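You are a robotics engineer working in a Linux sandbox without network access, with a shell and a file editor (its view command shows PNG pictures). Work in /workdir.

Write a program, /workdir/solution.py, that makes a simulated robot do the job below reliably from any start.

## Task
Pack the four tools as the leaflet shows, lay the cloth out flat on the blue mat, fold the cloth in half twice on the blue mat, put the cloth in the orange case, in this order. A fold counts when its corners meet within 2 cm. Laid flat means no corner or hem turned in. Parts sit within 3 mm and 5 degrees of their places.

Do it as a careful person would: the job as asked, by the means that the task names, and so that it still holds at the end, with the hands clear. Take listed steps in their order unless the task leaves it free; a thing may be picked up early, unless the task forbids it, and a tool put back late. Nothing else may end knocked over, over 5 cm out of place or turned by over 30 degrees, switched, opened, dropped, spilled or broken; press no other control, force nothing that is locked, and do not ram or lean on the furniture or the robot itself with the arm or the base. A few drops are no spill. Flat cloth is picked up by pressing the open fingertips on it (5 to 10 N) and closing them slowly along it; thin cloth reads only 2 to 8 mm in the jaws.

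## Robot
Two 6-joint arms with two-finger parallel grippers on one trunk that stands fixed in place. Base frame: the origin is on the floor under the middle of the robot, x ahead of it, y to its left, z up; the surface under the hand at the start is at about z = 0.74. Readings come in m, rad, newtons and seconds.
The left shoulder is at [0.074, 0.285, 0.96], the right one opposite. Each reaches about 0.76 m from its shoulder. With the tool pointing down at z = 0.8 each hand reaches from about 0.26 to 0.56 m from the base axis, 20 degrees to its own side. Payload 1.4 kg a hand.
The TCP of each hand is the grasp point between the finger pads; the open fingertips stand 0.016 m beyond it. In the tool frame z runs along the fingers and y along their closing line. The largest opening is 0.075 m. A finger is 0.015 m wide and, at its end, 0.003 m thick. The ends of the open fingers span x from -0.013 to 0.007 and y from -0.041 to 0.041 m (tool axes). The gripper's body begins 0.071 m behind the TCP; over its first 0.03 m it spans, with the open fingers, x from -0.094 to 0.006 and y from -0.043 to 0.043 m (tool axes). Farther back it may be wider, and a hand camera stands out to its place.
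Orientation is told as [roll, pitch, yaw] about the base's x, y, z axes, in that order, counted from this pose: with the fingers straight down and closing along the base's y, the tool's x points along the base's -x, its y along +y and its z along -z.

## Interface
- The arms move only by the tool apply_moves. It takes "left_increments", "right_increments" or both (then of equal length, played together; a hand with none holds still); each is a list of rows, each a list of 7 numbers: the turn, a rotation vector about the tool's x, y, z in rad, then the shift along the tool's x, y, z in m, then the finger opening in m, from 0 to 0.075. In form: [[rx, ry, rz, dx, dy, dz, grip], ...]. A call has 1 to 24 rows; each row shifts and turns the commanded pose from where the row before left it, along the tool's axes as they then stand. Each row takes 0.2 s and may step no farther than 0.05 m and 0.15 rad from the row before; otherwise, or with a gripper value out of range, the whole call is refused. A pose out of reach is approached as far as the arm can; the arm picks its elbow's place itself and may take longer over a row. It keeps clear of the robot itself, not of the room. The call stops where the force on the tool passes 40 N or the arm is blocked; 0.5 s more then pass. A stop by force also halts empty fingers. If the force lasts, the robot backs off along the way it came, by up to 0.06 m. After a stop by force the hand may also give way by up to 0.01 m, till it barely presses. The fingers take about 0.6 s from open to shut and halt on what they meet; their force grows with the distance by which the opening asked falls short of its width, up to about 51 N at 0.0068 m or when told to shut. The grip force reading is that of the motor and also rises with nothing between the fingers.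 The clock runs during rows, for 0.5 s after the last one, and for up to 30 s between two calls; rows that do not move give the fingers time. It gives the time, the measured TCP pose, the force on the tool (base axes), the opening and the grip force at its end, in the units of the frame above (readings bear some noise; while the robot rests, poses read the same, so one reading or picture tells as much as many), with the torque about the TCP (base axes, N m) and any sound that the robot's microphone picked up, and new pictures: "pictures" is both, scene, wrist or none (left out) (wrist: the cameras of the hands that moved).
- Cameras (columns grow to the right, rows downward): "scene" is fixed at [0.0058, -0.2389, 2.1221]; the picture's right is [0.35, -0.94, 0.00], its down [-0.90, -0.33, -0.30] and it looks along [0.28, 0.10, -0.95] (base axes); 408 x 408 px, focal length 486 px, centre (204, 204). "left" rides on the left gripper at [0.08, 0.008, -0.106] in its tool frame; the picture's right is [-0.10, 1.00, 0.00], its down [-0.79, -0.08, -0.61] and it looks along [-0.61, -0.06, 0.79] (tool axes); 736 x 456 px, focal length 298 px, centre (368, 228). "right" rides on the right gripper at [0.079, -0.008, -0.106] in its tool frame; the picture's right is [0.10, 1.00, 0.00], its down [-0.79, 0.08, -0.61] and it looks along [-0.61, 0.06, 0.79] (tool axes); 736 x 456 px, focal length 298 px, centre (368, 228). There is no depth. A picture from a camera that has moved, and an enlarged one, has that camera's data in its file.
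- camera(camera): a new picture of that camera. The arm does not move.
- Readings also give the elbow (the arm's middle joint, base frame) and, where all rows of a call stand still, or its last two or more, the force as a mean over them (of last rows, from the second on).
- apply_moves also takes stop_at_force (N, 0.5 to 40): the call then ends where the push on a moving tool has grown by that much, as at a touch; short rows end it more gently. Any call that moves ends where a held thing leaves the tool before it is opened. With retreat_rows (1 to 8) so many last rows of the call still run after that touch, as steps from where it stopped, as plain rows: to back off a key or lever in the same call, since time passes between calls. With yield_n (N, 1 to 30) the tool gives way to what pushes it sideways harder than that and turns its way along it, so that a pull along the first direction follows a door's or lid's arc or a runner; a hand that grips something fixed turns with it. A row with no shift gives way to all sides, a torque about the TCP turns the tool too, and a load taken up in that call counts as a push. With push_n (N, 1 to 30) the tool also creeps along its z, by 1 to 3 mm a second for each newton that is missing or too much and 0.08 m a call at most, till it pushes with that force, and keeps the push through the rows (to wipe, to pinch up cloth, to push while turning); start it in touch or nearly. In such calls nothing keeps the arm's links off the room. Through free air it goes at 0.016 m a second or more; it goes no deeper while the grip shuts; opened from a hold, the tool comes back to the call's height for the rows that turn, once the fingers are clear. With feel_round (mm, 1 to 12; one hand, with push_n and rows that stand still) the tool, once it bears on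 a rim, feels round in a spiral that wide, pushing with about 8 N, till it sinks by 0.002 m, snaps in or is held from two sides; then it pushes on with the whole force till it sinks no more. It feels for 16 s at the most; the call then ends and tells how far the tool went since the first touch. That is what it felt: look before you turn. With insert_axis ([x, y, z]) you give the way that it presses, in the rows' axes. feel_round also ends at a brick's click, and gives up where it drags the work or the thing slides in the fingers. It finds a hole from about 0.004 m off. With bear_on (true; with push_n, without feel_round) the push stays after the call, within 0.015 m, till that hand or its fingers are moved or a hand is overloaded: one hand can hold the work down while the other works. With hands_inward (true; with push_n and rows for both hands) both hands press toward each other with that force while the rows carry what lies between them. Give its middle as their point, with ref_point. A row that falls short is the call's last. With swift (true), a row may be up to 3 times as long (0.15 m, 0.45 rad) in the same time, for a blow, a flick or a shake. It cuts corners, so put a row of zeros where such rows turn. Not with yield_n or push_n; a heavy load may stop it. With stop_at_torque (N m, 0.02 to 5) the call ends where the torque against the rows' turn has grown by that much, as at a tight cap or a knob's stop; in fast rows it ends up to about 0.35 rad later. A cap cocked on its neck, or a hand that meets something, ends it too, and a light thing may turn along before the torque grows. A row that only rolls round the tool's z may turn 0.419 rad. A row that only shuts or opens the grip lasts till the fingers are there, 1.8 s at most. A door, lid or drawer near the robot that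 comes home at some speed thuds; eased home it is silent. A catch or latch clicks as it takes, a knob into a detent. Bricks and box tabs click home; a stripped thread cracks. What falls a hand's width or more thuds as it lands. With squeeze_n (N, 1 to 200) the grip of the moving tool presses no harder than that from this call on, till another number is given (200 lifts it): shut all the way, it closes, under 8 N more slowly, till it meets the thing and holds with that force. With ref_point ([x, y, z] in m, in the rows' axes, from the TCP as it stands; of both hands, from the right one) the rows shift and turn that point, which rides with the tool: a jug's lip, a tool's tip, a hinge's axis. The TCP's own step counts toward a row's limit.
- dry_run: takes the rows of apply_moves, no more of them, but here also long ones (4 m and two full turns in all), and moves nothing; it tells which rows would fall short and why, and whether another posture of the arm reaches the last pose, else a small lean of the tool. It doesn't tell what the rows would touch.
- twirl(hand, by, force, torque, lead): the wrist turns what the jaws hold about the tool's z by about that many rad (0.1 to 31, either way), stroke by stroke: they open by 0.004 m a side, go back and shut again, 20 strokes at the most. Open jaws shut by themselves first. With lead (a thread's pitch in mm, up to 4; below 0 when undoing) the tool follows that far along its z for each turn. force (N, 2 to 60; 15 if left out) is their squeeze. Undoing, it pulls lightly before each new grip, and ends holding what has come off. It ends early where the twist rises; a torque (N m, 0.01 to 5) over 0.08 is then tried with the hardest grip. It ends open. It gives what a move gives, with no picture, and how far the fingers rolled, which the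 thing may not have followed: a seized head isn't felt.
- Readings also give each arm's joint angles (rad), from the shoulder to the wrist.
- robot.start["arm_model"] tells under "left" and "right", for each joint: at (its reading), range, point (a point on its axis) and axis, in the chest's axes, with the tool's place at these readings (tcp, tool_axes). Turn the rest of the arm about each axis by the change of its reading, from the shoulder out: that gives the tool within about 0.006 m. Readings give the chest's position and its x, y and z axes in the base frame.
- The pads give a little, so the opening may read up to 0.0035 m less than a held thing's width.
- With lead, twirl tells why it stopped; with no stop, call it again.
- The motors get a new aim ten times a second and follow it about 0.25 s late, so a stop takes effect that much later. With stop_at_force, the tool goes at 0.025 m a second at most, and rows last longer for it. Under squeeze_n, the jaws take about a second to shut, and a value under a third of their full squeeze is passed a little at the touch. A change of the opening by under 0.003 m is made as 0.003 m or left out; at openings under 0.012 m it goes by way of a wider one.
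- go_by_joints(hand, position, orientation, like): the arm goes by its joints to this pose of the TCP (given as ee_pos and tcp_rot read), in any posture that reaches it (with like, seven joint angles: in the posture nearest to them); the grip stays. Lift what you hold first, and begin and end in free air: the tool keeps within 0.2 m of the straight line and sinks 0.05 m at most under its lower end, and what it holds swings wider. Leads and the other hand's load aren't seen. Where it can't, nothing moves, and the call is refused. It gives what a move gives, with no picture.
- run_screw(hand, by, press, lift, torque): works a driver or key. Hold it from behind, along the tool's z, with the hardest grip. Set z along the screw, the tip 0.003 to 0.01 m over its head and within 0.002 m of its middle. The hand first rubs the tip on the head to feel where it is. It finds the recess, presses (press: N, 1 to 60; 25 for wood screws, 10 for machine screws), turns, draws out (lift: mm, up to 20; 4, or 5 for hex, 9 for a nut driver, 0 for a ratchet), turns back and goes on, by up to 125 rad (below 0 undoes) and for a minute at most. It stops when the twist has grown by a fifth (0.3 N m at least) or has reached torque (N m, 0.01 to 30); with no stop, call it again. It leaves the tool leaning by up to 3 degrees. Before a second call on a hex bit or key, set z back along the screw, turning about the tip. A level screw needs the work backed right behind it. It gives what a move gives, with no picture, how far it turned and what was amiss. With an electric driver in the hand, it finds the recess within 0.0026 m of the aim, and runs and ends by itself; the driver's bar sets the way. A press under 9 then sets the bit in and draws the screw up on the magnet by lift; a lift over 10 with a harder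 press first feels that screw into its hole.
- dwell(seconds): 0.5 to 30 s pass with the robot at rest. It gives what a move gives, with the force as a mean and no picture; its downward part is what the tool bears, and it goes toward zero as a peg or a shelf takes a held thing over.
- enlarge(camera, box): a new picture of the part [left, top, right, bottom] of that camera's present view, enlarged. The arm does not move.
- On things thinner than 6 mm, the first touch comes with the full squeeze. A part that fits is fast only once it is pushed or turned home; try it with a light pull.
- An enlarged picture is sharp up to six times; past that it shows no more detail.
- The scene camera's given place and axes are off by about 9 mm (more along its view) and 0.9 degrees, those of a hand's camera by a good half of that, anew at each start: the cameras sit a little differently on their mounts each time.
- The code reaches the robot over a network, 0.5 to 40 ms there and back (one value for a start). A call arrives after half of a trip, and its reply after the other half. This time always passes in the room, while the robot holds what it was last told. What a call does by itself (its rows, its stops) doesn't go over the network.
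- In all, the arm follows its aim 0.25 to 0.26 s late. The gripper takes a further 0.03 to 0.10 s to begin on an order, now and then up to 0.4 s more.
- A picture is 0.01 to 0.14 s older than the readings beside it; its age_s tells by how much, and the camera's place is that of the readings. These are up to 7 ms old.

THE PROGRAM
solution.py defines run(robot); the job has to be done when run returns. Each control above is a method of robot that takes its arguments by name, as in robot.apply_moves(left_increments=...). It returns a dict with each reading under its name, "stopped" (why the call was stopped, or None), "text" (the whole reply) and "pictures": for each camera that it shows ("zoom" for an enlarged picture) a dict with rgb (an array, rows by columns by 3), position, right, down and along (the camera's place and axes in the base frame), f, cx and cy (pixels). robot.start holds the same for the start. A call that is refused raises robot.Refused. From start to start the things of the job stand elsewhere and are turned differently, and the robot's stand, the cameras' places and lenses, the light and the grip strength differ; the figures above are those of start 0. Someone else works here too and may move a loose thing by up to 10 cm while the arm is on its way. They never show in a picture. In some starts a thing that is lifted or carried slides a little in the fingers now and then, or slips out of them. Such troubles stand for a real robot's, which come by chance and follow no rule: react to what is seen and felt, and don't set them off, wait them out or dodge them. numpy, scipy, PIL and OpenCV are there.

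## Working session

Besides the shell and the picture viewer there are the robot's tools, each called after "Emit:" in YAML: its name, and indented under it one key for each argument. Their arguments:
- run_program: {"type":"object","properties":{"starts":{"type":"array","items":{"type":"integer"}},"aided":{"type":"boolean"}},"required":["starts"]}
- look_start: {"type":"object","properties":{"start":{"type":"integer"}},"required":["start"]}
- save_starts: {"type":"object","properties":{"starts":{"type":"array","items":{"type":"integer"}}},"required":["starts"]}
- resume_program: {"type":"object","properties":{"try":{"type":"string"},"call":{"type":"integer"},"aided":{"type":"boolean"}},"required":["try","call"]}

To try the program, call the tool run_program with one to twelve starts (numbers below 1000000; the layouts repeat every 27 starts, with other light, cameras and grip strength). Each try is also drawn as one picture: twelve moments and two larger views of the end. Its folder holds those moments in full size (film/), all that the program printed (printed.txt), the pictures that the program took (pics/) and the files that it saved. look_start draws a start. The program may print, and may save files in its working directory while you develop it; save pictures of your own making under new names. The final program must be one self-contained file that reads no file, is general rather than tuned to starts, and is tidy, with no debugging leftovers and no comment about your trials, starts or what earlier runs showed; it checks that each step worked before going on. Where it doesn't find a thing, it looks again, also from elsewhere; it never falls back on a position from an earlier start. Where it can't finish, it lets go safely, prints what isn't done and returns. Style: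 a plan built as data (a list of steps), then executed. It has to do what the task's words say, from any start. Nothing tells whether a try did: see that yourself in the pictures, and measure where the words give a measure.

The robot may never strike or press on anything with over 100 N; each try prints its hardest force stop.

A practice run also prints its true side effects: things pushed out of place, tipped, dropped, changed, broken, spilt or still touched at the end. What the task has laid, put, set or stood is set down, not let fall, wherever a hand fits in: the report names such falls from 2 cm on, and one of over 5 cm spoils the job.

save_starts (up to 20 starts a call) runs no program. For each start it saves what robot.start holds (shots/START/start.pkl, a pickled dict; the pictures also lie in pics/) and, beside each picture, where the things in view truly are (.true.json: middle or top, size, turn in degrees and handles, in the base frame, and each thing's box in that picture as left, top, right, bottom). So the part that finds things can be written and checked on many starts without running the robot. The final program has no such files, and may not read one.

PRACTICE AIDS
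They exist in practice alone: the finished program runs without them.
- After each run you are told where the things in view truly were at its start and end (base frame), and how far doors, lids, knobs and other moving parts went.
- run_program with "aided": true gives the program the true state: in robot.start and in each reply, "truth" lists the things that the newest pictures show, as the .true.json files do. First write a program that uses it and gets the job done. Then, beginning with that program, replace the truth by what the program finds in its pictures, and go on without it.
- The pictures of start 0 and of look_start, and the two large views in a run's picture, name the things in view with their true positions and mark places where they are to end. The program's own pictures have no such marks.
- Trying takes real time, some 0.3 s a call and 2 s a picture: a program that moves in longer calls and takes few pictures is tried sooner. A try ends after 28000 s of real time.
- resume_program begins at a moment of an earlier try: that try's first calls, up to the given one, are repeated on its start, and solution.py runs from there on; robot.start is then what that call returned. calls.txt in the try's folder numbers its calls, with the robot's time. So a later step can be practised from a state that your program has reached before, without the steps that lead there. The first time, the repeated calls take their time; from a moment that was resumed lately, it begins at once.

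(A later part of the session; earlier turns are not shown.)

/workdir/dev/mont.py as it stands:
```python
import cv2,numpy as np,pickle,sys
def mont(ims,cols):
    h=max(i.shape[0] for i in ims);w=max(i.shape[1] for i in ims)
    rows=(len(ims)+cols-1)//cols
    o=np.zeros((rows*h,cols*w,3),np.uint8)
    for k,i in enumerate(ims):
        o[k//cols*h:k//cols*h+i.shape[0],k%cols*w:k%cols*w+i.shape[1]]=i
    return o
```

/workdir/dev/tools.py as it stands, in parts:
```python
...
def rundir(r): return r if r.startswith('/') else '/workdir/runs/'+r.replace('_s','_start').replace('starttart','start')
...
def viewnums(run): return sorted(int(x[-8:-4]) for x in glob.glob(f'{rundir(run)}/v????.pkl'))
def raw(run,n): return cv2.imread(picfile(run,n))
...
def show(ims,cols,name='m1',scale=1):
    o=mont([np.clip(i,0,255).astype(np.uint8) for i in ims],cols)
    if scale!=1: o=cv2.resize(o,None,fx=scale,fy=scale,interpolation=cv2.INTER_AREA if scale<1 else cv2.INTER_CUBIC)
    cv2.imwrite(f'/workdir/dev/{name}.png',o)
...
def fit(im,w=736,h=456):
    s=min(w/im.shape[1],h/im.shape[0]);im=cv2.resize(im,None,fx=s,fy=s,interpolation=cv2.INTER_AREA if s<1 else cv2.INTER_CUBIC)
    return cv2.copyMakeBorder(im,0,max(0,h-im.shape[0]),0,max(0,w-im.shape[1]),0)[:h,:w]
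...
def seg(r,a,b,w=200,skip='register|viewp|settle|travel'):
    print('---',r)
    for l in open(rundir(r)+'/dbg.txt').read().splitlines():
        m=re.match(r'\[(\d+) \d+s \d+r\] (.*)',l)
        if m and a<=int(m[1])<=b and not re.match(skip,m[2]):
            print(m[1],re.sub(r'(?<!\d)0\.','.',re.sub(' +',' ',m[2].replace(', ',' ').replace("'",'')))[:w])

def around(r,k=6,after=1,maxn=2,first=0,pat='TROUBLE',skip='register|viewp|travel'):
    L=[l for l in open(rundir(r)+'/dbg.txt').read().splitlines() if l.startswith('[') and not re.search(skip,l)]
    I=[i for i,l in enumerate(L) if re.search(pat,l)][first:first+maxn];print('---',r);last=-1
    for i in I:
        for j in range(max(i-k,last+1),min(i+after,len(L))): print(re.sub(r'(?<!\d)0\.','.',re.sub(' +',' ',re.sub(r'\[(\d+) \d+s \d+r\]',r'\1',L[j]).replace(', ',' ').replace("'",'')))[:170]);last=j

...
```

```bash
cd /workdir/dev; cat src/40_rig.py src/30_arm.py | cut -c1-190
```

```text
# ------------------------------------------------------------------ motion

FINGERTIP_WINDOW = [245, 120, 491, 272]


class Rig:
    """Moves and looks in true coordinates."""

    def __init__(self, robot):
        self.robot = robot
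        self.arms = {hand: Arm(hand, robot.start) for hand in SIDE}
        self.mat = None
        self.poses, self.blocks, self.packed, self.sheet = {}, {}, set(), None
        self.jammed = self.bumped = False
        DBG.start(self)  #dbg

    def call(self, control, **arguments):
        try:
            return getattr(self.robot, control)(**arguments)
        except self.robot.Refused as refusal:
            raise Trouble("the robot refused a call (%s)" % refusal)

    def take_in(self, reply):
        for arm in self.arms.values():
            arm.read(reply)

    def play(self, tracks, **options):
        """One call of rows that lead through tracks; tell whether all of them ran."""
        ways = {hand: [(*self.arms[hand].command, self.arms[hand].grip)] + track for hand, track in tracks.items()}
        rows = {hand + "_increments": [np.r_[log_rot(R0.T @ R), R0.T @ (p - p0), np.clip(grip, 0, OPEN)].round(7).tolist()
                                       for (p0, R0, _), (p, R, grip) in zip(way, way[1:])] for hand, way in ways.items()}
        reply = self.call("apply_moves", pictures="none", **rows, **options)
        self.take_in(reply)
        shortfalls = {key.split()[0]: str(note) for key, note in reply.items() if "out of reach" in key}
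        notes = " ".join([reply["stopped"] or "", *shortfalls.values()])
        last = min(map(int, re.findall(r"row (\d+)", notes)), default=24)
        for hand, way in ways.items():
            arm = self.arms[hand]
            (p0, R0, _), (p, R, arm.grip) = way[:max(last, 1) + 1][-2:]
            short = re.search(r"short by ([\d.]+) m", shortfalls.get(hand, ""))
            share = min(float(short[1]) / (norm(p - p0) + 1e-9), 1) if short else 0
            arm.command = arm.reading if reply["stopped"] else (p + share * (p0 - p), R @ exp_rot(share * log_rot(R.T @ R0)))
            arm.adrift |= bool(notes.strip())
        self.jammed, self.bumped = "other arm" in notes, "outside" in notes or "force" in notes
        return not notes.strip()

    def follow(self, tracks, rest=0, **options):
        """Follow lists of (reading position, reading axes, opening), one list a hand; tell whether all of it ran."""
        tracks = {hand: track + track[-1:] * rest for hand, track in tracks.items()}
        return all(self.play({hand: track[first:first + 24] for hand, track in tracks.items()}, **options)
                   for first in range(0, len(next(iter(tracks.values()))), 24))

    def recover(self):
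        """After a call that was cut short, in free air: part jammed arms, and tell the robot where its aim is taken to be."""
        if self.jammed:
            self.follow({hand: [(arm.command[0] + [0.0, 0.02 * SIDE[hand], 0.008], arm.command[1], arm.grip)]
                         for hand, arm in self.arms.items()})
        for hand, arm in self.arms.items():
            if arm.adrift:
                p, R = arm.command
                with contextlib.suppress(Trouble):
                    self.take_in(self.call("go_by_joints", hand=hand, position=p.tolist(), like=arm.angles,
                                           orientation=Rotation.from_matrix(R @ DOWN).as_euler("xyz").tolist()))
                    arm.adrift = False

    def trace(self, stops, step=0.035, rows=1, **options):
        """Take hands straight from stop to stop; each maps a hand to its true (position, axes, opening or None)."""
        tracks = {hand: [] for hand in stops[0]}
        last = {hand: (*self.arms[hand].command, self.arms[hand].grip) for hand in tracks}
        for stop in stops:
            ways, count = {}, rows
            for hand, (p, R, grip) in stop.items():
                before, q = last[hand], self.arms[hand].joints_for(np.asarray(p, float), R)
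                if joint_room(q) < -0.02:
                    raise Trouble("a pose is out of the %s arm's reach" % hand)
                last[hand] = (*forward(hand, q)[:2], before[2] if grip is None else grip)
                shift, turn = last[hand][0] - before[0], log_rot(before[1].T @ last[hand][1])
                ways[hand] = before, shift, turn, last[hand][2] - before[2]
                count = max(count, int(np.ceil(max(norm(shift) / step, norm(turn) / 0.14))))
            for hand, ((p, R, grip), shift, turn, widening) in ways.items():
                tracks[hand] += [(p + u * shift, R @ exp_rot(u * turn), grip + u * widening)
                                 for u in np.linspace(0, 1, count + 1)[1:]]
        return self.follow(tracks, **options)

    def go(self, hand, p, R, grip=None, **options):
        return self.trace([{hand: (p, R, grip)}], **options)

    def set_grip(self, hand, grip, rows=1, **options):
        arm = self.arms[hand]
        return self.follow({hand: [(*arm.command, width) for width in np.linspace(arm.grip, grip, rows + 1)[1:]]},
                           **options)

    def nudge(self, hand, shift, rows):
        """Shift a hand's command, which keeps the offset at which the soft arm follows it."""
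        arm = self.arms[hand]
        return self.follow({hand: [(arm.command[0] + share * shift, arm.command[1], arm.grip)
                                   for share in np.linspace(0, 1, rows + 1)[1:]]}, rest=1)

    def settle(self, poses, within=0.0008, tries=4):
        """Correct the commands till the hands truly rest at their poses."""
        for _ in range(tries):
            tracks = {}
            for hand, (p, R) in poses.items():
                arm = self.arms[hand]
                shift, turn = p - arm.pose[0], log_rot(R @ arm.pose[1].T)
                DBG.log("settle", hand, np.round(shift * 1000, 1), np.round(np.degrees(turn), 1))  #dbg
                if norm(shift) > within or norm(turn) > 20 * within:
                    share = min(0.9, 0.03 / (norm(shift) + 1e-9), 0.1 / (norm(turn) + 1e-9))
                    tracks[hand] = [(arm.command[0] + share * shift, exp_rot(share * turn) @ arm.command[1], arm.grip)]
            if not tracks:
                break
            self.follow(tracks)

    def look(self, hand, learn=True, closely=False):
        """A picture from a hand's camera, or of the fingertips closely; placed by the arm's model and by the mat."""
        arm = self.arms[hand]
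        if closely:
            picture = self.call("enlarge", camera=hand, box=FINGERTIP_WINDOW)["pictures"]["zoom"]
        else:
            picture = self.call("camera", camera=hand)["pictures"][hand]
        view = View(picture, arm.gain)
        view.p, view.R, slopes = arm.camera(arm.q, arm.travel)
        other = self.arms[OTHER[hand]]
        links = [centre + box(*[(-radius, radius)] * 3) * 0.8 for centre, radius in zip(other.balls, BALL_RADII)]
        solids = arm.solids(False) + other.solids(True) + links[len(HAND_BALLS):] + [PLATFORM]
        view.blocked = grown(view.shadow(solids), view.f / 45)
        if learn and not closely and self.mat is not None:
            before = view.p, view.R  #dbg
            evidence = register(view, self.mat, slopes @ arm.spread @ slopes.T + 2 * VIEW_SPREAD)
            DBG.log("register", hand, evidence is not None, np.round((view.p - before[0]) * 1000, 1), np.round(np.degrees(log_rot(view.R @ before[1].T)), 2))  #dbg
            if evidence:
                arm.learn(view, evidence)
        DBG.view(hand, view, picture)  #dbg
        return view

    def room(self, pose, balls, opening, blocks):
        """The least gap between an arm, in each of many postures, and some blocks."""
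        p, R, count, gap = pose[0], pose[1], len(HAND_BALLS), np.ones(len(balls))
        for block in blocks:
            gaps = block.distance(balls[:, :-3]) - BALL_RADII[:-3]
            of_hand = gaps[:, :count].min(1)
            near = of_hand < 0.025 + opening / 2
            of_hand[near] = block.distance(carried(hand_points(round(opening * 1000)), p[near], R[near])).min(1)
            gap = np.min([gap, of_hand, gaps[:, count:].min(1)], 0)
        return gap

    def gaps(self, postures, opening, skip=(), commands=None):
        """For many postures of one arm or both: each arm's room, and the gap between the arms.

        The robot keeps clear of itself where it reckons its commanded postures to be, so those gaps count too.
        """
        found, balls, count = [], {}, len(HAND_BALLS)
        blocks = BODY + [block for name, some in self.blocks.items() if name not in skip for block in some]
        for hand, arm in self.arms.items():
            pose = arm.true_pose(np.reshape(postures.get(hand, arm.q), (-1, 6)))
            reckoned = forward(hand, np.reshape((commands or postures).get(hand, arm.q), (-1, 6)))
            true, told = balls[hand] = np.array([link_balls(*pose), link_balls(*reckoned)])
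            if hand in postures:
                own = np.concatenate([told[:, -6:], reckoned[2][:, :1], reckoned[2][:, :1] - 0.08 * UP], 1)
                found.append(np.min([ball_gap(told[:, :count], own, BALL_RADII[:count, None] + 0.045),
                                     carried(HAND_CORNERS, *pose[:2])[..., 2].min(1) - MAT_Z + 0.008,
                                     self.room(pose, true, opening, blocks), self.room(reckoned, told, opening, BODY)], 0))
                if arm.load is not None and not skip:
                    load = carried(arm.load, *pose[:2])
                    found.append(np.min([block.distance(load) for block in blocks] + [load[..., 2] - TABLE_Z - 0.018], (0, 2)))
        if not set(skip) & set(SIDE):
            found.append(ball_gap(*balls.values(), BALL_RADII[:, None] + BALL_RADII).min(0))
        return np.stack(found, -1).reshape(next(iter(postures.values())).shape[:-1] + (-1,))

    def lack(self, postures, opening, skip=(), gap=0.018, slack=0.07, commands=None):
        """How much postures lack room or reach: zero if they have plenty, one if they have none to spare."""
        reach = np.stack([joint_room(q) for q in (commands or postures).values()], -1)
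        gaps = self.gaps(postures, opening, skip, commands)
        return norm(np.maximum(1 - np.concatenate([gaps / gap, reach / slack], -1), 0))

    def posed(self, wishes, last=None, opening=0.0, **options):
        """Poses for {hand: (fingertips, attitude)} that have room, with attitudes near these and the last ones.

        Gives the poses by hand, and how much they lack room.
        """
        tips, wanted = (np.array(values, float) for values in zip(*wishes.values()))
        last = np.array([attitude((last[hand] if last else self.arms[hand].pose)[1]) for hand in wishes])
        outward = bearing(tips - [shoulder(hand) for hand in wishes])
        last[:, 0] = outward + wrap(last[:, 0] - outward)
        wanted[:, 0] = np.clip(last[:, 0] + wrap(wanted[:, 0] - last[:, 0]), outward - 1.95, outward + 1.95)

        def poses(angles):
            axes = aim(*parts(angles))
            return {hand: (tips[k] - TIP * axes[..., k, :, 2], axes[..., k, :, :]) for k, hand in enumerate(wishes)}

        def lack(angles):
            return self.lack({hand: self.arms[hand].joints_for(*pose) for hand, pose in poses(angles).items()},
                             opening, **options)

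        def cost(angles):
            return ((angles - wanted) ** 2 + 0.5 * (angles - last) ** 2).sum((1, 2)) + 6 * lack(angles) ** 2

        best = minimise(cost, np.linspace(wanted, last, 4), 0.3)
        return poses(best), lack(best)

    def carry(self, stops, grip=None, skip=(), **options):
        """Take hands through stops of {hand: (fingertips, attitude)}, leaning and turning them where room needs it."""
        goals, poses = [], None
        for stop in stops:
            poses, lack = self.posed(stop, poses, max(grip or 0, *(self.arms[hand].grip for hand in stop)), skip=skip)
            if lack > 0.7: DBG.log("tight", round(lack, 2), {h: (np.round(g[0], 3).tolist(), np.round(np.degrees(attitude(g[1]))).tolist(), round(joint_room(self.arms[h].joints_for(*g)), 2))
            if lack > 1.5:
                raise Trouble("the arms have no room for a move")
            goals.append({hand: (*pose, grip) for hand, pose in poses.items()})
        for _ in range(3):
            if self.trace(goals, **options):
                return
            self.recover()
            away = [sum(norm(p - self.arms[hand].pose[0]) for hand, (p, _, _) in goal.items()) for goal in goals]
            goals = goals[min(int(np.argmin(away)) + 1, len(goals) - 1):]
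        raise Trouble("the arms were stopped on their way")

    def shift(self, hands, *steps, **options):
        """Move fingertips to offsets from where they are, keeping the hands' attitudes where there is room."""
        now = {hand: (self.arms[hand].tip, attitude(self.arms[hand].pose[1])) for hand in hands}
        self.carry([{hand: (tip + step, angles) for hand, (tip, angles) in now.items()} for step in steps], **options)

    def viewpoint(self, hand, points, distances, upright=1.0, away_from=(), lowest=0.84, count=4000):
        """A tool pose from which the hand's camera sees points well, from other directions than the given eyes."""
        arm = self.arms[hand]
        points = np.asarray(points, float)
        middle = points.mean(0)
        lens_p, lens_R = arm.lens()
        draw = np.random.default_rng(len(away_from)).uniform
        heading = bearing(middle - shoulder(hand)) + draw(-1.0, 1.0, count)
        angles = np.c_[heading, -draw(-0.5, 1.2, count), draw(-1.3, 1.3, count) * draw(0, 1, count)]
        axes = Rotation.from_euler("ZYZ", angles).as_matrix() @ DOWN
        camera = View({"rgb": np.zeros((456, 736, 3)), "f": 297.6, "cx": 368, "cy": 228, "position": lens_p,
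                       **dict(zip(("right", "down", "along"), lens_R.T))}, 1.0)
        camera.blocked = grown(camera.shadow(finger_solids(arm.grip) + HAND_BODY), 12)
        spot = lens_p + unit(camera.sight(draw((200, 30), (536, 260), (count, 2))) @ lens_R.T) * draw(
            *distances, (count, 1))
        tcp = middle - np.einsum("nij,nj->ni", axes, spot)
        eyes = tcp + axes @ lens_p
        pixels = camera.pixels(np.einsum("nji,nmj->nmi", axes, points - tcp[:, None]))
        seen = camera.free(pixels) & ((pixels > 12) & (pixels < camera.size - 12)).all(-1)
        rays = unit(points - eyes[:, None])
        ledge = (PLATFORM[-1, 2] - eyes[:, None, 2]) / np.minimum(rays[..., 2], -1e-3)
        seen &= (eyes[:, None, 0] + ledge * rays[..., 0] > PLATFORM[-1, 0] + 0.01) | (points[:, 2] > PLATFORM[-1, 2])
        for centre, radius in zip(self.arms[OTHER[hand]].balls, BALL_RADII):
            depth = np.einsum("nmi,ni->nm", rays, centre - eyes)
            seen &= (norm(centre - eyes)[:, None] ** 2 - depth ** 2 > radius ** 2) | (depth < 0)
        score = (4 * seen.mean(1) + 2 * upright * -rays[..., 2].mean(1) - 0.5 * norm(eyes - middle) / distances[1]
                 - 0.3 * norm(tcp - arm.pose[0]) - 0.1 * np.abs(angles[:, 2]))
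        for eye in away_from:
            score += 2 * np.minimum(norm(unit(eyes - middle) - unit(eye - middle)), 0.5)
        postures = arm.joints_for(tcp, axes)
        order = [i for i in np.argsort(-score) if tcp[i, 2] > lowest and eyes[i, 0] > 0.2 and joint_room(postures[i]) > 0.05]
        for first in range(0, len(order), 100):
            some = np.array(order[first:first + 100])
            for i in some[self.gaps({hand: postures[some]}, arm.grip).min(1) > 0.03]:
                DBG.log("viewpoint", hand, np.round(tcp[i], 2), np.round(angles[i], 2), seen[i].mean())  #dbg
                return tcp[i], axes[i]
        raise Trouble("no place to look from")

    def route(self, goals, opening):
        """Postures, by step and hand, that lead through free air to the goals' poses; None if no way is found."""
        arms = [self.arms[hand] for hand in goals]
        start = np.array([inverse(arm.hand, *arm.command) for arm in arms])
        end = np.array([arm.joints_for(np.asarray(p, float), R) for arm, (p, R, _) in zip(arms, goals.values())])

        def way(detours, count):
            bends = np.maximum(1 - 3 * np.abs(np.linspace(0, 1, count)[:, None] - [1 / 3, 2 / 3]), 0)
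            return np.linspace(start, end, count) + np.einsum("ck,...khj->...chj", bends, detours)

        def spare(postures):
            """How far each step is from having too little room, which may be less near a tight start or end."""
            by_hand = dict(zip(goals, np.moveaxis(postures, -2, 0)))
            heights = [self.arms[hand].true_pose(q)[0][..., 2:] - MAT_Z - 0.035 for hand, q in by_hand.items()]
            gaps = np.concatenate([self.gaps(by_hand, opening), joint_room(postures) / 2, *heights], -1)
            run = 0.04 * np.cumsum(np.abs(np.diff(postures, axis=-3, prepend=postures[..., :1, :, :])).max((-1, -2)), -1)
            need = np.minimum(gaps[..., :1, :] + run[..., None], gaps[..., -1:, :] + (run[..., -1:] - run)[..., None])
            return (gaps - np.minimum(need, 0.025) + 0.004).min(-1), gaps.min(-1)

        def cost(detours):
            postures = way(detours, 22)
            length = norm(np.diff(postures, axis=1) * [1.5, 1.5, 1.5, 1, 1, 0.7]).max(-1).sum(-1)
            return length + 60 * np.maximum(-spare(postures)[0], 0).sum(-1)

        best = np.zeros((2,) + start.shape)
        if spare(way(best, 40))[0].min() < 0:
            lifts = np.array([[inverse(arm.hand, forward(arm.hand, q)[0] + 0.03 * UP, forward(arm.hand, q)[1]) - q
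                               for arm, q in zip(arms, postures)] for postures in (start, end)]).clip(-0.2, 0.2)
            waits = np.array([start - end, end - start]) / 3
            seeds = [high * lifts + waits * np.reshape(wait, (2, 1, 1)) for high in (0, 1.5, 3, 5)
                     for wait in itertools.product((0, 1), repeat=2)]
            for spread in (0.15, 0.5):
                best = minimise(cost, seeds + [best], spread, rounds=4, count=40)
                if spare(way(best, 40))[0].min() > -0.006:
                    break
        postures = way(best, 121)
        margin, gaps = spare(postures)
        DBG.log("travel", list(goals), round(np.abs(best).max(), 2), round(margin.min(), 3), round(gaps.min(), 3))  #dbg
        return postures if margin.min() > -0.012 and gaps.min() > min(0.003, gaps[[0, -1]].min() - 0.006) else None

    def travel(self, goals, rest=0, parking=False):
        """Take hands through free air to their true (position, axes, opening or None), keeping clear of things."""
        grips = {hand: self.arms[hand].grip if grip is None else grip for hand, (_, _, grip) in goals.items()}
        for attempt in range(3):
            self.recover()
            postures = self.route(goals, max(*grips.values(), *(self.arms[hand].grip for hand in goals)))
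            if postures is None:
                idle = [hand for hand in SIDE if not self.arms[hand].holding and (len(goals) == 2 or hand not in goals)]
                if attempt >= len(idle) or parking:
                    break
                self.park(idle[attempt])
                continue
            poses = [forward(hand, postures[:, k])[:2] for k, hand in enumerate(goals)]
            picked = [0]
            for i in range(1, len(postures)):
                if i + 1 == len(postures) or any(
                        norm(p[i + 1] - p[picked[-1]]) > 0.046 or norm(log_rot(R[picked[-1]].T @ R[i + 1])) > 0.145
                        for p, R in poses):
                    picked.append(i)
            if self.follow({hand: [(p[i], R[i], grips[hand]) for i in picked[1:]] for hand, (p, R) in zip(goals, poses)},
                           rest=rest):
                return
            if self.bumped and not self.jammed:
                break
        raise Trouble("no clear way for the %s arm" % " and ".join(goals))

    def park(self, hand):
        y = 0.42 if hand == "left" else -0.3 if self.mat is None else max(self.mat[1] - 0.48, -0.42)
        self.travel({hand: (np.array([0.3, y, 1.0]), aim(0.2 * SIDE[hand], 0.3), None)}, parking=True)

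    def survey(self, hand, points, distances, **options):
        self.travel({hand: (*self.viewpoint(hand, points, distances, **options), None)}, rest=1)
        return self.look(hand)


# ------------------------------------------------------------- calibration

OFFSET, SAG, BASE_SHIFT, BASE_TURN, MOUNT_SHIFT, MOUNT_TURN = (
    slice(0, 6), slice(6, 12), slice(12, 15), slice(15, 18), slice(18, 21), slice(21, 24))
MODEL_MEAN = np.r_[np.zeros(6), np.radians([0, 0.05, 0.1, 0.22, 0.3, 0]), 0, 0, 0, 0, -0.017, 0, np.zeros(6)]
MODEL_SPREAD = np.r_[np.radians([1, 1, 1, 2.5, 2.5, 3]), np.radians([0.01, 0.05, 0.15, 0.2, 0.4, 0.05]),
                     0.025, 0.025, 0.008, 0.006, 0.006, 0.04, [0.006] * 3, [0.008] * 3]
VIEW_SPREAD = np.diag(np.r_[[0.0006] * 3, [0.002] * 3] ** 2)
STIFFNESS = np.array([80, 80, 80, 12, 12, 12.0])
PLAY_BY_TRAVEL = np.radians([-0.12, 0, 0, 0, -0.04, -0.05])
PLAY_BY_WEIGHT = np.radians([0, 0, 0, 0.12, 0.09, 0.1])


class Arm:
    """One arm: its readings, its command, and a model of where its hand and camera truly are."""

    def __init__(self, hand, start):
        self.hand = hand
        self.model = MODEL_MEAN.copy()
        self.spread = np.diag(MODEL_SPREAD ** 2)
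        self.sightings = []
        self.load = None
        self.travel = np.zeros(6)
        self.q = None
        self.read(start)
        self.command, self.adrift = self.reading, False
        self.grip = min(self.opening, OPEN)
        camera = View(start["pictures"][hand])
        self.gain = camera.gain
        p, R = self.reading
        self.mount = R.T @ (camera.p - p), R.T @ camera.R

    def read(self, reply):
        hand = self.hand
        self.reading = (np.array(reply[hand + "_ee_pos"], float),
                        Rotation.from_euler("xyz", reply[hand + "_tcp_rot"]).as_matrix() @ DOWN)
        self.angles = [float(angle) for angle in reply[hand + "_joint angles"]]
        q = inverse(hand, *self.reading)
        if joint_room(q) < -0.05:
            q = np.delete(self.angles, 2)
        if self.q is not None:
            self.travel = np.clip(self.travel + (q - self.q) / 0.003, -1, 1)
        self.q = q
        self.opening = reply[hand + "_opening"]
        self.force = np.array(reply.get(hand + "_mean force", reply[hand + "_contact_force"]), float)

    def slack(self, q, travel):
        torque = gravity_torque(self.hand, q)
        return (self.model[OFFSET] + self.model[SAG] * torque + PLAY_BY_TRAVEL * travel
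                + PLAY_BY_WEIGHT * np.tanh(torque / 0.05))

    def true_pose(self, q, travel=0):
        p, R, points, axes = forward(self.hand, q + self.slack(q, travel))
        turn, base = exp_rot(self.model[BASE_TURN]), shoulder(self.hand)
        shift = base + self.model[BASE_SHIFT] - turn @ base
        return p @ turn.T + shift, turn @ R, points @ turn.T + shift, axes @ turn.T

    @property
    def pose(self):
        return self.true_pose(self.q, self.travel)[:2]

    def joints_for(self, p, R):
        """The joint readings at which the hand truly has a pose."""
        turn, base = exp_rot(self.model[BASE_TURN]), shoulder(self.hand)
        q = inverse(self.hand, base + (p - base - self.model[BASE_SHIFT]) @ turn, turn.T @ R)
        return q - self.slack(q - self.model[OFFSET], 0)

    def strained(self, q, force):
        """The posture to command so that the soft arm, held up in the posture q, pushes with its fingertips."""
        p, R, points, axes = forward(self.hand, q)
        return q + np.cross(axes, (p + TIP * R[..., 2])[..., None, :] - points) @ force / STIFFNESS

    def pressing(self, p, R, newtons, sideways=(0.0, 0.0)):
        """The pose to command for a push; the robot takes a command too far beyond the hand for a blocked arm."""
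        q = self.joints_for(p, R)
        strain = self.strained(q, at(sideways, -newtons)) - q
        give = norm(self.true_pose(q + strain)[0] - p)
        return self.true_pose(q + strain * 0.1 / max(give, 0.1))[:2]

    @property
    def holding(self):
        return self.grip == 0 and self.opening > 0.0006

    @property
    def tip(self):
        p, R = self.pose
        return p + TIP * R[:, 2]

    @property
    def balls(self):
        return link_balls(*self.true_pose(self.q))

    def solids(self, with_camera):
        p, R = self.pose
        return [s @ R.T + p for s in finger_solids(self.opening) + HAND_BODY + HAND_CAMERA * with_camera]

    def lens(self):
        """The camera's place and axes in the tool frame."""
        return self.mount[0] + self.model[MOUNT_SHIFT], exp_rot(self.model[MOUNT_TURN]) @ self.mount[1]

    def camera(self, q, travel):
        """The camera's true pose and the slopes of that pose by the model's values."""
        p, R, points, axes = self.true_pose(q, travel)
        lens_p, lens_R = self.lens()
        eye = p + R @ lens_p
        slopes = np.zeros((6, len(self.model)))
        slopes[:, OFFSET] = np.hstack([np.cross(axes, eye - points), axes]).T
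        slopes[:, SAG] = slopes[:, OFFSET] * gravity_torque(self.hand, q)
        slopes[:3, BASE_SHIFT] = np.eye(3)
        slopes[:, BASE_TURN] = np.hstack([np.cross(np.eye(3), eye - points[0]), np.eye(3)]).T
        slopes[:3, MOUNT_SHIFT] = slopes[3:, MOUNT_TURN] = R
        return eye, R @ lens_R, slopes

    def learn(self, view, evidence):
        """Take in a view that was registered on the mat."""
        information, gradient = evidence
        soften = np.linalg.inv(np.eye(6) + information @ VIEW_SPREAD)
        self.sightings.append((self.q, self.travel, view.p, view.R, soften @ information, soften @ gradient))
        self.refit()

    def refit(self):
        for _ in range(3):
            normal = np.diag(MODEL_SPREAD ** -2.0)
            pull = normal @ (self.model - MODEL_MEAN)
            for q, travel, seen_p, seen_R, information, gradient in self.sightings:
                p, R, slopes = self.camera(q, travel)
                gap = np.r_[p - seen_p, log_rot(R @ seen_R.T)]
                normal += slopes.T @ information @ slopes
                pull += slopes.T @ (information @ gap + gradient)
            self.spread = np.linalg.inv(normal)
            self.model = self.model - self.spread @ pull
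```

```bash
cd /workdir/dev; cat src/60_sheet.py; cat tools.py | cut -c1-220
```

```text
# ------------------------------------------------------- the cloth's outline

CLOTH = 0.308
AHEAD = np.array([1.0, 0.0])


class Corner:
    """A convex point of the cloth's outline; its flaw is below one if it looks like a free corner."""

    def __init__(self, sheet, index):
        self.index, self.point = index, sheet.rim[index]
        self.stretches = [sheet.stretch(index, way) for way in (1, -1)]
        self.lengths = [norm(stretch[-1] - stretch[0]) for stretch in self.stretches]
        self.inward = unit(sum(unit(sheet.walk(index, way, 0.03)[-1] - self.point) for way in (1, -1)))
        fits = [self.fitted([sheet.walk(index, way, reach)[3:] for way in (1, -1)]) for reach in (0.045, 0.08)]
        self.flaw, self.angle, self.apex = min(fits, key=lambda fit: fit[0])

    def fitted(self, arms):
        ways = np.array([unit(arm[len(arm) // 2:].mean(0) - arm[:len(arm) // 2].mean(0)) for arm in arms])
        angle = np.arccos(np.clip(ways[0] @ ways[1], -1, 1))
        gaps = [normal @ (arm.mean(0) - self.point) for normal, arm in zip(left_of(ways), arms)]
        apex = self.point + np.linalg.lstsq(left_of(ways), gaps, rcond=0.1)[0]
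        bluntness = (self.point - apex) @ self.inward
        flaws = (angle - np.pi / 2) / 0.4, max(bluntness - 0.003, 0) / 0.008, max(0.06 - min(self.lengths), 0) / 0.03
        return np.linalg.norm(flaws), angle, apex


class Sheet:
    """The patch of the table that the cloth covers in all of some views.

    Its area is told as a share of the whole cloth's, and its rim runs anticlockwise.
    """

    CELL, RIM_STEP = 0.0015, 0.002
    ORIGIN, CELLS = np.array([0.15, -0.62]), (920, 420)

    def __init__(self, views, level=MAT_Z + 0.002):
        rows, columns = np.indices(self.CELLS)
        grid = at(self.ORIGIN + self.CELL * np.dstack([columns, rows]), level)
        cloth, self.bare = np.zeros(self.CELLS, bool), np.zeros(self.CELLS, bool)
        for view in views:
            pixels = view.pixels(grid)
            inside = ((pixels > 1) & (pixels < view.size - 2)).all(-1)
            pixels = pixels[inside]
            free, yellow = view.free(pixels), is_cloth(view.rgb)
            cloth[inside] |= free & (view.sample(yellow, pixels) > 0.5)
            self.bare[inside] |= free & (view.sample(~yellow & ~is_yellowish(view.rgb), pixels) > 0.5)
        found = patches(grown(grown(cloth & ~self.bare, -1), 1), 0.002 / self.CELL ** 2)
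        if not found:
            raise Trouble("the cloth is not in view")
        self.views, self.mask = views, ndimage.binary_fill_holes(found[0])
        self.area = self.mask.sum() * (self.CELL / CLOTH) ** 2
        inside, outside = (cv2.distanceTransform(m.astype(np.uint8), cv2.DIST_L2, 5) for m in (self.mask, ~self.mask))
        self.depths = (inside - outside) * self.CELL
        self.hidden = self.spots(grown(self.mask, 3) & grown(~cloth & ~self.bare & ~self.mask, -1))
        rim = ndimage.gaussian_filter1d(outline(self.mask)[0][::-1] * self.CELL + self.ORIGIN, 1.2, 0, mode="wrap")
        run = np.r_[0, np.cumsum(norm(np.diff(rim, axis=0)))]
        self.rim = np.array([np.interp(np.arange(0, run[-1], self.RIM_STEP), run, x) for x in rim.T]).T
        self.middle = self.spots(self.mask).mean(0)
        DBG.dump("sheet", dict(rim=self.rim, views=[getattr(v, "n", 0) for v in views], hidden=self.hidden))  #dbg

    def spots(self, mask):
        return self.ORIGIN + self.CELL * np.argwhere(mask)[:, ::-1]

    def depth(self, points):
        """How far points lie inside the rim."""
        cells = (np.asarray(points) - self.ORIGIN) / self.CELL
        return ndimage.map_coordinates(self.depths, [cells[..., 1], cells[..., 0]], order=1, mode="nearest")

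    def walk(self, index, way, length):
        return self.rim[(index + way * np.arange(int(length / self.RIM_STEP))) % len(self.rim)]

    def stretch(self, index, way):
        """The rim from a point on, for as long as it runs straight."""
        points = self.walk(index, way, 1.25 * CLOTH)
        offsets = points - points[0]
        chords = unit(offsets)
        strays = np.abs(np.tril(left_of(chords) @ offsets.T)).max(1)
        bent = np.flatnonzero(strays > 0.008 + 0.03 * norm(offsets))
        if not len(bent):
            return points
        last = np.abs(offsets[:bent[0]] @ left_of(chords[bent[0]])).argmax()
        return points[:max(last, bent[0] - 20, 2) + 1]

    def corners(self):
        back, ahead = (unit(np.roll(self.rim, k, 0) - self.rim) for k in (9, -9))
        turn = np.arctan2((left_of(-back) * ahead).sum(1), (-back * ahead).sum(1))
        peaks = (turn == ndimage.maximum_filter1d(turn, 21, mode="wrap")) & (turn > 0.6)
        return [Corner(self, index) for index in np.flatnonzero(peaks)]

    def footing(self, pose, width, reach):
        """The least shift that puts a hand's open fingertips wholly on the cloth, or as much so as may be."""
        ends = carried(box((-0.007, 0.007), (-width / 2 - 0.0015, width / 2 + 0.0015), (TIP,)), *pose)[:, :2]
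        shifts = box(*[np.arange(-reach, reach + 1e-6, 0.002)] * 2, (0,))[:, :2]
        depth = self.depth(ends + shifts[:, None]).min(1)
        return shifts[(norm(shifts) + 6 * np.maximum(0.006 - depth, 0)).argmin()]

    def frame(self, ahead=AHEAD):
        """The corners of the least rectangle around the rim, anticlockwise from the near right one, facing ahead."""
        points = cv2.boxPoints(cv2.minAreaRect((self.rim * 1000).astype(np.float32))) / 1000.0
        offsets = points - points.mean(0)
        return points[np.argsort(wrap(bearing(offsets) - bearing(ahead)))]

    def quad(self, ahead=AHEAD):
        """The rim's outermost points toward the frame's corners."""
        frame = self.frame(ahead)
        outward = unit(frame - np.roll(frame, 1, 0)) + unit(frame - np.roll(frame, -1, 0))
        return self.rim[(self.rim @ outward.T).argmax(0)]

    def square(self, ahead=AHEAD):
        """Where the lines meet that run along the middle parts of the four sides; curled corners do not shift them."""
        frame, lines = self.frame(ahead), []
        for start, end in zip(frame, np.roll(frame, -1, 0)):
            way = unit(end - start)
            run, depth = (self.rim - start) @ way, (self.rim - start) @ left_of(way)
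            near = (np.abs(run / norm(end - start) - 0.5) < 0.36) & (depth < 0.04)
            run, depth, weights = run[near], depth[near], None
            for _ in range(3):
                slope, offset = np.polyfit(run, depth, 1, w=weights)
                weights = 1 / (1 + np.maximum(depth - slope * run - offset, 0) / 0.002)
            normal = left_of(way + slope * left_of(way))
            lines.append(np.r_[normal, normal @ (start + offset * left_of(way))])
        return np.array([np.linalg.solve(pair[:, :2], pair[:, 2]) for pair in np.stack([np.roll(lines, 1, 0), lines], 1)])

    def side_middle(self, ahead, side):
        """The rim's point halfway along the right, far, left or near side (0 to 3), and the way inward from it."""
        start, end = np.roll(self.square(ahead), -side, 0)[:2]
        middle, inward = (start + end) / 2, left_of(unit(end - start))
        return middle - self.depth([middle + 0.01 * inward])[0] * inward + 0.01 * inward, inward

    def sides(self, ahead=AHEAD):
        """The lengths of the quad's right, far, left and near side, and how far the rim caves in and bulges at each."""
        quad = self.quad(ahead)
        depths = self.depth(np.linspace(quad, np.roll(quad, -1, 0), 21, axis=1)[:, 2:-2])
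        DBG.log("sides", *[np.round(x * 1000).astype(int) for x in (norm(np.roll(quad, -1, 0) - quad), -depths.min(1), depths.max(1))], round(self.area, 3), np.round(self.middle, 3))  #dbg
        return norm(np.roll(quad, -1, 0) - quad), -depths.min(1), depths.max(1)

    def trimmed(self, views, least):
        """The outline that more views leave, which must keep a least share of its area."""
        sheet = Sheet(self.views + views)
        DBG.log("trimmed", round(sheet.area / self.area, 3))  #dbg
        if sheet.area < least * self.area:
            raise Trouble("the cloth has been moved")
        return sheet


import glob,pickle,json,os,re,sys
from sol import *
from mont import mont
np.set_printoptions(precision=3,suppress=True,linewidth=160)
def rundir(r): return r if r.startswith('/') else '/workdir/runs/'+r.replace('_s','_start').replace('starttart','start')
def picfile(run,n):
    ns=viewnums(run);f=sorted(glob.glob(f'{rundir(run)}/pics/*.png'),key=lambda x:int(os.path.basename(x).split('_')[0]));return f[len(f)-len(ns)+ns.index(n)]
def viewnums(run): return sorted(int(x[-8:-4]) for x in glob.glob(f'{rundir(run)}/v????.pkl'))
def raw(run,n): return cv2.imread(picfile(run,n))
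def getview(run,n):
    d=pickle.load(open(f'{rundir(run)}/v{n:04d}.pkl','rb'));f=picfile(run,n);j=json.load(open(f[:-4]+'.json'));j['rgb']=cv2.imread(f)[:,:,::-1]
    v=View(j,d['gain']);v.p,v.R=d['p'],d['R'];v.d=d;v.n=n
    return v
def show(ims,cols,name='m1',scale=1):
    o=mont([np.clip(i,0,255).astype(np.uint8) for i in ims],cols)
    if scale!=1: o=cv2.resize(o,None,fx=scale,fy=scale,interpolation=cv2.INTER_AREA if scale<1 else cv2.INTER_CUBIC)
    cv2.imwrite(f'/workdir/dev/{name}.png',o)
def ortho(v,x0,x1,y0,y1,z,res):
    X,Y=np.meshgrid(np.arange(x1,x0,-res),np.arange(y1,y0,-res),indexing='ij')
    return v.sample(v.rgb,v.pixels(at(np.dstack([X,Y]),z)))[...,::-1].copy()
def fit(im,w=736,h=456):
    s=min(w/im.shape[1],h/im.shape[0]);im=cv2.resize(im,None,fx=s,fy=s,interpolation=cv2.INTER_AREA if s<1 else cv2.INTER_CUBIC)
    return cv2.copyMakeBorder(im,0,max(0,h-im.shape[0]),0,max(0,w-im.shape[1]),0)[:h,:w]
def checkpoints(run): return sorted(int(x[-8:-4]) for x in glob.glob(f'{rundir(run)}/state????.pkl'))
def topview(run,n,c=None,half=0.26,res=0.0013,z=0.745):
    v=getview(run,n);t=v.d['truth'].get('cloth');c=v.d['mat'] if c is None else c
    im=np.ascontiguousarray(ortho(v,c[0]-half,c[0]+half,c[1]-half,c[1]+half,z,res))
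    if t:
        for k,p in enumerate(t['own_corners']): u=(int((c[1]+half-p[1])/res),int((c[0]+half-p[0])/res));cv2.circle(im,u,2,(0,0,255),-1);cv2.putText(im,str(k),u,0,0.5,(0,0,255),1)
    cv2.putText(im,f'{run[-7:]} {n}',(2,14),0,0.5,(255,255,255),1);return im
def log(run,pat='.',skip='register|travel|viewp|settle',w=190):
    for l in open(rundir(run)+'/dbg.txt').read().splitlines():
        if re.search(pat,l) and not re.search(skip,l):
            l=re.sub(r'\[(\d+) \d+s \d+r\]',r'\1',l).replace(', ',' ').replace("'",'').replace('stopped in row','').replace('; the commanded pose is now the measured one','');l=re.sub(r' +',' ',l);l=re.sub(r'(?<!\d)0\.',
DBG.dump=lambda *a:None
DBG.log=lambda *a:None
def fullview(run,n):
    v=getview(run,n);d=v.d;h=d['hand'];sol=[]
    for k,((p,R),o) in d['poses'].items():
        sol+=[s@R.T+p for s in finger_solids(o)+HAND_BODY+HAND_CAMERA*(k!=h)]
    v.blocked=grown(v.shadow(sol+[PLATFORM]),v.f/45);return v
def drawsheet(run,S,n,c=None,half=0.26,res=0.0019,corners=True):
    c=S.middle if c is None else c;im=topview(run,n,c,half,res)
    px=lambda p:np.round(np.c_[(c[1]+half-np.atleast_2d(p)[:,1])/res,(c[0]+half-np.atleast_2d(p)[:,0])/res]).astype(np.int32)
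    cv2.polylines(im,[px(S.rim)],True,(0,0,0),1)
    for u in px(S.hidden) if len(S.hidden) else []: cv2.circle(im,tuple(u),1,(255,0,255))
    for k in S.corners() if corners else []:
        u=px(k.point)[0];good=k.flaw<1;cv2.circle(im,tuple(u),4,(0,255,0) if good else (255,255,255),1)
        if k.flaw<2: cv2.putText(im,f'{k.flaw:.1f}',tuple(u+[4,12]),0,0.4,(255,255,255),1)
        if good:
            for s in k.stretches: cv2.line(im,tuple(u),tuple(px(s[-1])[0]),(0,255,0),1)
    return im
def sheets(run): return sorted(int(x[-8:-4]) for x in glob.glob(f'{rundir(run)}/sheet????.pkl'))
def sheetpic(run,n,half=0.26,res=0.0019,k=-1):
    d=pickle.load(open(f'{rundir(run)}/sheet{n:04d}.pkl','rb'));V=[fullview(run,i) for i in d['views']]
    return drawsheet(run,Sheet(V),d['views'][k],half=half,res=res)
def finalsheets(run):
    S=sheets(run);C=checkpoints(run);return [S[0] if len(S)<2 or S[1]-S[0]>6 else S[1]]+[max(s for s in S if s<c) for c in C]
def seqpics(run,n=8,half=0.26,res=0.0024):
    ims=[]
    for s in finalsheets(run)[:n]:
        try: ims.append(sheetpic(run,s,half,res))
        except Exception as e: print(run,s,e)
    return ims+[ims[0]*0]*(n-len(ims))
def brief(run):
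    o=[]
    for l in open(rundir(run)+'/dbg.txt'):
        if not l.startswith('['): continue
        n=l[1:].split()[0];l=l.split('] ',1)[-1].strip()
        if l.startswith('PINCH'): o.append('P'+''.join(m[0]+('+' if float(m[1])>0.0006 else '-') for m in re.findall(r"'(l|r)\w+': \(([\d.]+)",l)))
        elif l.startswith('hem'): o.append(l[4:])
        elif l.startswith('span'): o.append(l[:9])
        elif l.startswith('TROUB'): o.append(l[8:].split('[')[0])
        elif l.startswith('checkp'): o.append(f'|{n}|')
        elif l.startswith('!!'): o.append('!'+('slip' if 'left the tool' in l else 'arm' if 'other arm' in l else 'far' if 'out of reach' in l else l[3:60]))
    print(run[-7:],' '.join(o))
def brief(run):
    o=[]
    for l in open(rundir(run)+'/dbg.txt'):
        if not l.startswith('['): continue
        n=l[1:].split()[0];l=l.split('] ',1)[-1].strip()
        if l.startswith('PINCH'): o.append('P'+''.join(m[0]+('+' if float(m[1])>0.0006 else '-') for m in re.findall(r"'(l|r)\w+': \(([\d.]+)",l)))
        elif l.startswith('edge ['): o.append('E'+('+' if l.endswith(' 1.0') else '-'))
        elif l.startswith('apex'): o.append('apex'+l.split()[1][1:])
        elif l.startswith('cloth rel'): o.append('r'+l.split()[-2][1:])
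        elif l.startswith('cloth stro'): o.append('s'+l.split()[-2][1:])
        elif l.startswith('TROUB'): o.append(l[8:].split('[')[0].replace('the ',''))
        elif l.startswith('checkp'): o.append(f'|{n}|')
        elif l.startswith('FLAT'): o.append('FLAT')
        elif l.startswith('!!'): o.append('!'+('slip' if 'left the tool' in l else 'arm' if 'other arm' in l else 'far' if 'out of reach' in l else l[3:60]))
    print(run[-7:],' '.join(o))
def runs(k): return sorted((os.path.basename(x) for x in glob.glob(f'/workdir/runs/{k:03d}_*')),key=lambda x:int(x.split('start')[1]))
def seg(r,a,b,w=200,skip='register|viewp|settle|travel'):
    print('---',r)
    for l in open(rundir(r)+'/dbg.txt').read().splitlines():
        m=re.match(r'\[(\d+) \d+s \d+r\] (.*)',l)
        if m and a<=int(m[1])<=b and not re.match(skip,m[2]):
            print(m[1],re.sub(r'(?<!\d)0\.','.',re.sub(' +',' ',m[2].replace(', ',' ').replace("'",'')))[:w])

def around(r,k=6,after=1,maxn=2,first=0,pat='TROUBLE',skip='register|viewp|travel'):
    L=[l for l in open(rundir(r)+'/dbg.txt').read().splitlines() if l.startswith('[') and not re.search(skip,l)]
    I=[i for i,l in enumerate(L) if re.search(pat,l)][first:first+maxn];print('---',r);last=-1
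    for i in I:
        for j in range(max(i-k,last+1),min(i+after,len(L))): print(re.sub(r'(?<!\d)0\.','.',re.sub(' +',' ',re.sub(r'\[(\d+) \d+s \d+r\]',r'\1',L[j]).replace(', ',' ').replace("'",'')))[:170]);last=j

def merged(V,c=None,half=0.22,res=0.0012,label='',z=0.745,rim=None):
    c=V[-1].d['mat'] if c is None else c
    X,Y=np.meshgrid(np.arange(c[0]+half,c[0]-half,-res),np.arange(c[1]+half,c[1]-half,-res),indexing='ij');G=at(np.dstack([X,Y]),z);im=np.zeros(X.shape+(3,));best=np.zeros(X.shape)
    for v in V:
        u=v.pixels(G);w=v.free(u)/norm(G-v.p);m=w>best;im[m]=v.sample(v.rgb,u)[m][:,::-1];best=np.maximum(best,w)
    im=np.ascontiguousarray(np.clip(im*200/max(np.percentile(im[...,2],90),60),0,255).astype(np.uint8));t=V[-1].d['truth'].get('cloth')
    px=lambda p:(int((c[1]+half-p[1])/res),int((c[0]+half-p[0])/res))
    for k,p in enumerate(t['own_corners'] if t else []): cv2.circle(im,px(p),3,(0,0,255),-1)
    if rim is not None: cv2.polylines(im,[np.array([px(p) for p in rim],np.int32)],True,(0,0,0),1)
    cv2.putText(im,label+(' %.2f'%t['lies_open'] if t else ''),(2,14),0,0.5,(255,255,255),1);return im
def sheetviews(run,c):
    s=[x for x in sheets(run) if x<=c][-1];return [fullview(run,i) for i in pickle.load(open(f'{rundir(run)}/sheet{s:04d}.pkl','rb'))['views']]
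def statepic(run,c,**k): return merged(sheetviews(run,c),label=f'{run[9:]}@{c}',**k)

def crop(v,P,half=0.05,size=200,label=''):
    u=v.pixels(P);h=half*v.f/norm(v.p-P);im=cv2.getRectSubPix(v.rgb,(int(2*h),int(2*h)),tuple(map(float,u)))[...,::-1]
    im=cv2.resize(im*200/np.percentile(im[...,2],90),(size,size),interpolation=cv2.INTER_CUBIC);im=np.ascontiguousarray(np.clip(im,0,255).astype(np.uint8))
    cv2.putText(im,label,(2,14),0,0.5,(255,255,255));return im
def seeing(V,P,r=0.025):
    return [v for v in sorted(V,key=lambda v:norm(v.p-P)) if v.free(v.pixels(P+box((-r,r),(-r,r),(0,)))).all()]
```

```bash
cd /workdir/dev; python - <<'E'
from tools import *
around('049_start200',k=9,after=12,maxn=2,skip='register|viewp|travel|settle')
around('049_start203',k=7,after=2,maxn=2,skip='register|viewp|travel|settle')
E
```

```text
--- 049_start200
74 packed [.14] [-.2 .2 -.8] [-.1 -.2 . ] true [160 105 -4] yaw 127.0 tilt 81
85 find screen spray (array([.4 .22 .2 .18 .06]) 1.0 off [-6.9 -5.6 -. ] -.0)
85 find module puller (array([1. .98 .95 .94 .84]) 1.0 off [ 1.9 -.6 .5] .3)
85 find dusting brush (array([.99 .99 .96 .86 . ]) 1.0 off [ 1. -1.5 1.1] 3.5)
85 find pocket torch (array([.86 .85 .83 .82 . ]) 1.0 off [ 1.7 -.7 .3] .0)
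87 find screen spray (array([.74 .34 .21 .16 .12 . ]) .1 off [ 12. -15.9 -25.5] -.0)
89 find screen spray (array([.74 .34 .21 .15 .12 . . ]) .1 off [ 11.9 -15.7 -25.1] -.0)
91 find screen spray (array([.42 .26 .24 .2 .19 .18 .05 .05]) 1.0 off [-4.6 -6.5 .1] -.0)
93 find screen spray (array([.38 .36 .32 .24 .2 .16 .15 .14 .1 ]) 1.0 off [6.7 7.9 .1] -.0)
93 TROUBLE not to be seen: screen spray [find_tools:1371 search:1339]
98 find service case (array([.98 .98]) 1.0 off [ . -1.1 1.6] .2)
98 packed [.12] [ .1 .1 -.1] [-.1 . . ] true [160 105 -4] yaw 127.0 tilt 81
98 packed [.14] [-.1 .1 -.6] [ . -.1 -. ] true [160 105 -4] yaw 127.0 tilt 81
109 find screen spray (array([.4 .23 .2 .19 .06]) 1.0 off [-6.8 -5.8 .1] -.0)
109 find module puller (array([.99 .97 .95 .95 .94]) 1.0 off [ 1.4 -.8 .8] .2)
109 find dusting brush (array([1. .99 .99 .86 . ]) 1.0 off [ 1.1 -2.3 1.4] .7)
109 find pocket torch (array([.9 .87 .86 .85 . ]) 1.0 off [ 2.8 -2.2 .6] .0)
111 find screen spray (array([.33 .29 .29 .23 .23 .07]) 1.0 off [-1.5 -2.7 -.1] -.0)
113 find screen spray (array([.33 .29 .28 .22 .22 .07 .06]) 1.0 off [-2.3 -3. -.5] -.0)
115 find screen spray (array([.34 .3 .29 .27 .24 .21 .09 .07]) 1.0 off [ 5.3 1.2 -.2] -.0)
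117 find screen spray (array([.34 .3 .29 .26 .25 .24 .21 .09 .08]) 1.0 off [ 5.1 1.3 -.2] -.0)
117 TROUBLE not to be seen: screen spray [find_tools:1371 search:1339]
122 find service case (array([.98 .98]) 1.0 off [ .9 -1.6 1.5] -.2)
122 packed [.06] [ .1 -. .4] [. .1 . ] true [160 105 -4] yaw 127.0 tilt 81
122 packed [.08] [-.2 .3 .9] [-.3 -.2 -. ] true [160 105 -4] yaw 127.0 tilt 81
133 find screen spray (array([.59 .55 .12 .07 . ]) .0 off [ 23. 21.5 -32.3] -.0)
133 find module puller (array([.99 .98 .96 .95 .95]) 1.0 off [ 1.9 -.6 .6] .2)
133 find dusting brush (array([1. .99 .99 .85 . ]) 1.0 off [ 1.4 -2.3 1.2] -.3)
133 find pocket torch (array([.9 .89 .85 .82 . ]) 1.0 off [ 3.2 -2.3 .6] .0)
135 find screen spray (array([.35 .29 .28 .22 .21 .07]) 1.0 off [-3.1 -3. -. ] -.0)
137 find screen spray (array([.35 .28 .28 .21 .21 .07 .06]) 1.0 off [-3. -3.2 -.3] -.0)
139 find screen spray (array([.36 .29 .28 .27 .25 .2 .08 .08]) 1.0 off [ 4.9 .4 -.2] -.0)
141 find screen spray (array([.67 .66 .54 .17 .15 .12 .1 .07 . ]) .1 off [ 23.9 26.2 -28.2] -.0)
--- 049_start203
85 held .95 .96 .002 .0596 off [ 1.3 -1.1 1.1] -.2 true [134 22 49] yaw -90.0 tilt 2
87 over off [ 1.4 -1.5 .5] -1.1 true [139 20 33] yaw -89.0 tilt 0
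89 dipped .0178 true [139 20 17] yaw -89.0 tilt 0
90 sunk .0001 true [140 20 0] yaw -89.0 tilt 0
93 packed [.98] [-.1 .2 .4] [-.2 -. . ] true [140 20 0] yaw -89.0 tilt 0
93 grip dusting brush 2.04 [ 89. -25.] .041 False .007
96 seen [.] off [ 1.5 -2.9 .1] 1.6
98 TROUBLE the dusting brush has been moved [move_tool:1618 take_tool:1547 close_in:1526]
103 find service case (array([.99 .99]) 1.0 off [ 1.2 -1.1 -.1] -.1)
103 packed [.] [. . .] [. . .] true [ 107 -202 -4] yaw 177.0 tilt 0
114 find dusting brush (array([.99 .99 .99 .99 .53]) 1.0 off [ .8 -2.2 .7] -.1)
114 find pocket torch (array([.96 .95 .95 .94 .91]) 1.0 off [ .9 -1.8 .6] -.0)
114 refit dusting brush [.99 .99 .5 .99 .99] off [ .8 -2.6 .2] 2.2
114 refit pocket torch [.92 .96 .94 .95 .93] off [ 1.1 -2. .2] -.0
114 grip dusting brush 2.06 [ 89. -25.] .041 False .007
117 seen [.] off [ .8 -2.6 .2] 2.2
119 TROUBLE the dusting brush has been moved [move_tool:1618 take_tool:1547 close_in:1526]
124 find service case (array([.99 .99]) 1.0 off [ 1.1 -1.2 -. ] -.1)
```

```bash
cd /workdir/dev; python - <<'E'
from tools import *
seg('049_start200',44,74,w=150,skip='register|viewp|travel|settle|find|refit')
print([n for n in viewnums('049_start200') if 44<n<95])
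ims=[raw('049_start200',n) for n in [n for n in viewnums('049_start200') if 50<n<75][-5:]]+[raw('049_start203',96)]
ims+= [cv2.imread(f) for f in glob.glob(rundir('049_start203')+'/d0096*')]
show([fit(i,490,304) for i in ims]+[np.zeros((304,490,3))]*(9-len(ims)),3)
E
```

```text
--- 049_start200
45 grip screen spray 1.05 [-40. 15.] .034 False .0
47 seen [.75] off [ 1.7 -1.3 -2.5] -.0
52 seen [.75] off [ 2.2 -1.1 -1.8] -.0
55 gripped .0326 [ .9 -.4 -2.1]
57 held .87 .87 .0 .0326 off [ 3.2 -1.2 -1.3] -.0 true [230 -73 37] yaw -78.0 tilt 1
59 held .84 .84 .0 .0326 off [-.3 3.4 -1.8] -.0 true [141 70 57] yaw 34.0 tilt 1
62 over off [-.2 3.5 -2.2] -.0 true [142 73 36] yaw 35.0 tilt 0
64 dipped .0225 true [144 74 26] yaw 35.0 tilt 0
65 sunk .0209 true [144 74 26] yaw 35.0 tilt 1
66 sunk .019 true [144 75 26] yaw 34.0 tilt 2
69 packed [.11] [.1 . .3] [-. .1 . ] true [160 105 -4] yaw 127.0 tilt 81
74 packed [.13] [ . . -.1] [-. . -.] true [160 105 -4] yaw 127.0 tilt 81
74 packed [.14] [-.2 .2 -.8] [-.1 -.2 . ] true [160 105 -4] yaw 127.0 tilt 81
[45, 47, 52, 57, 59, 63, 69, 72, 74, 77, 79, 81, 83, 85, 87, 89, 91, 93]
```

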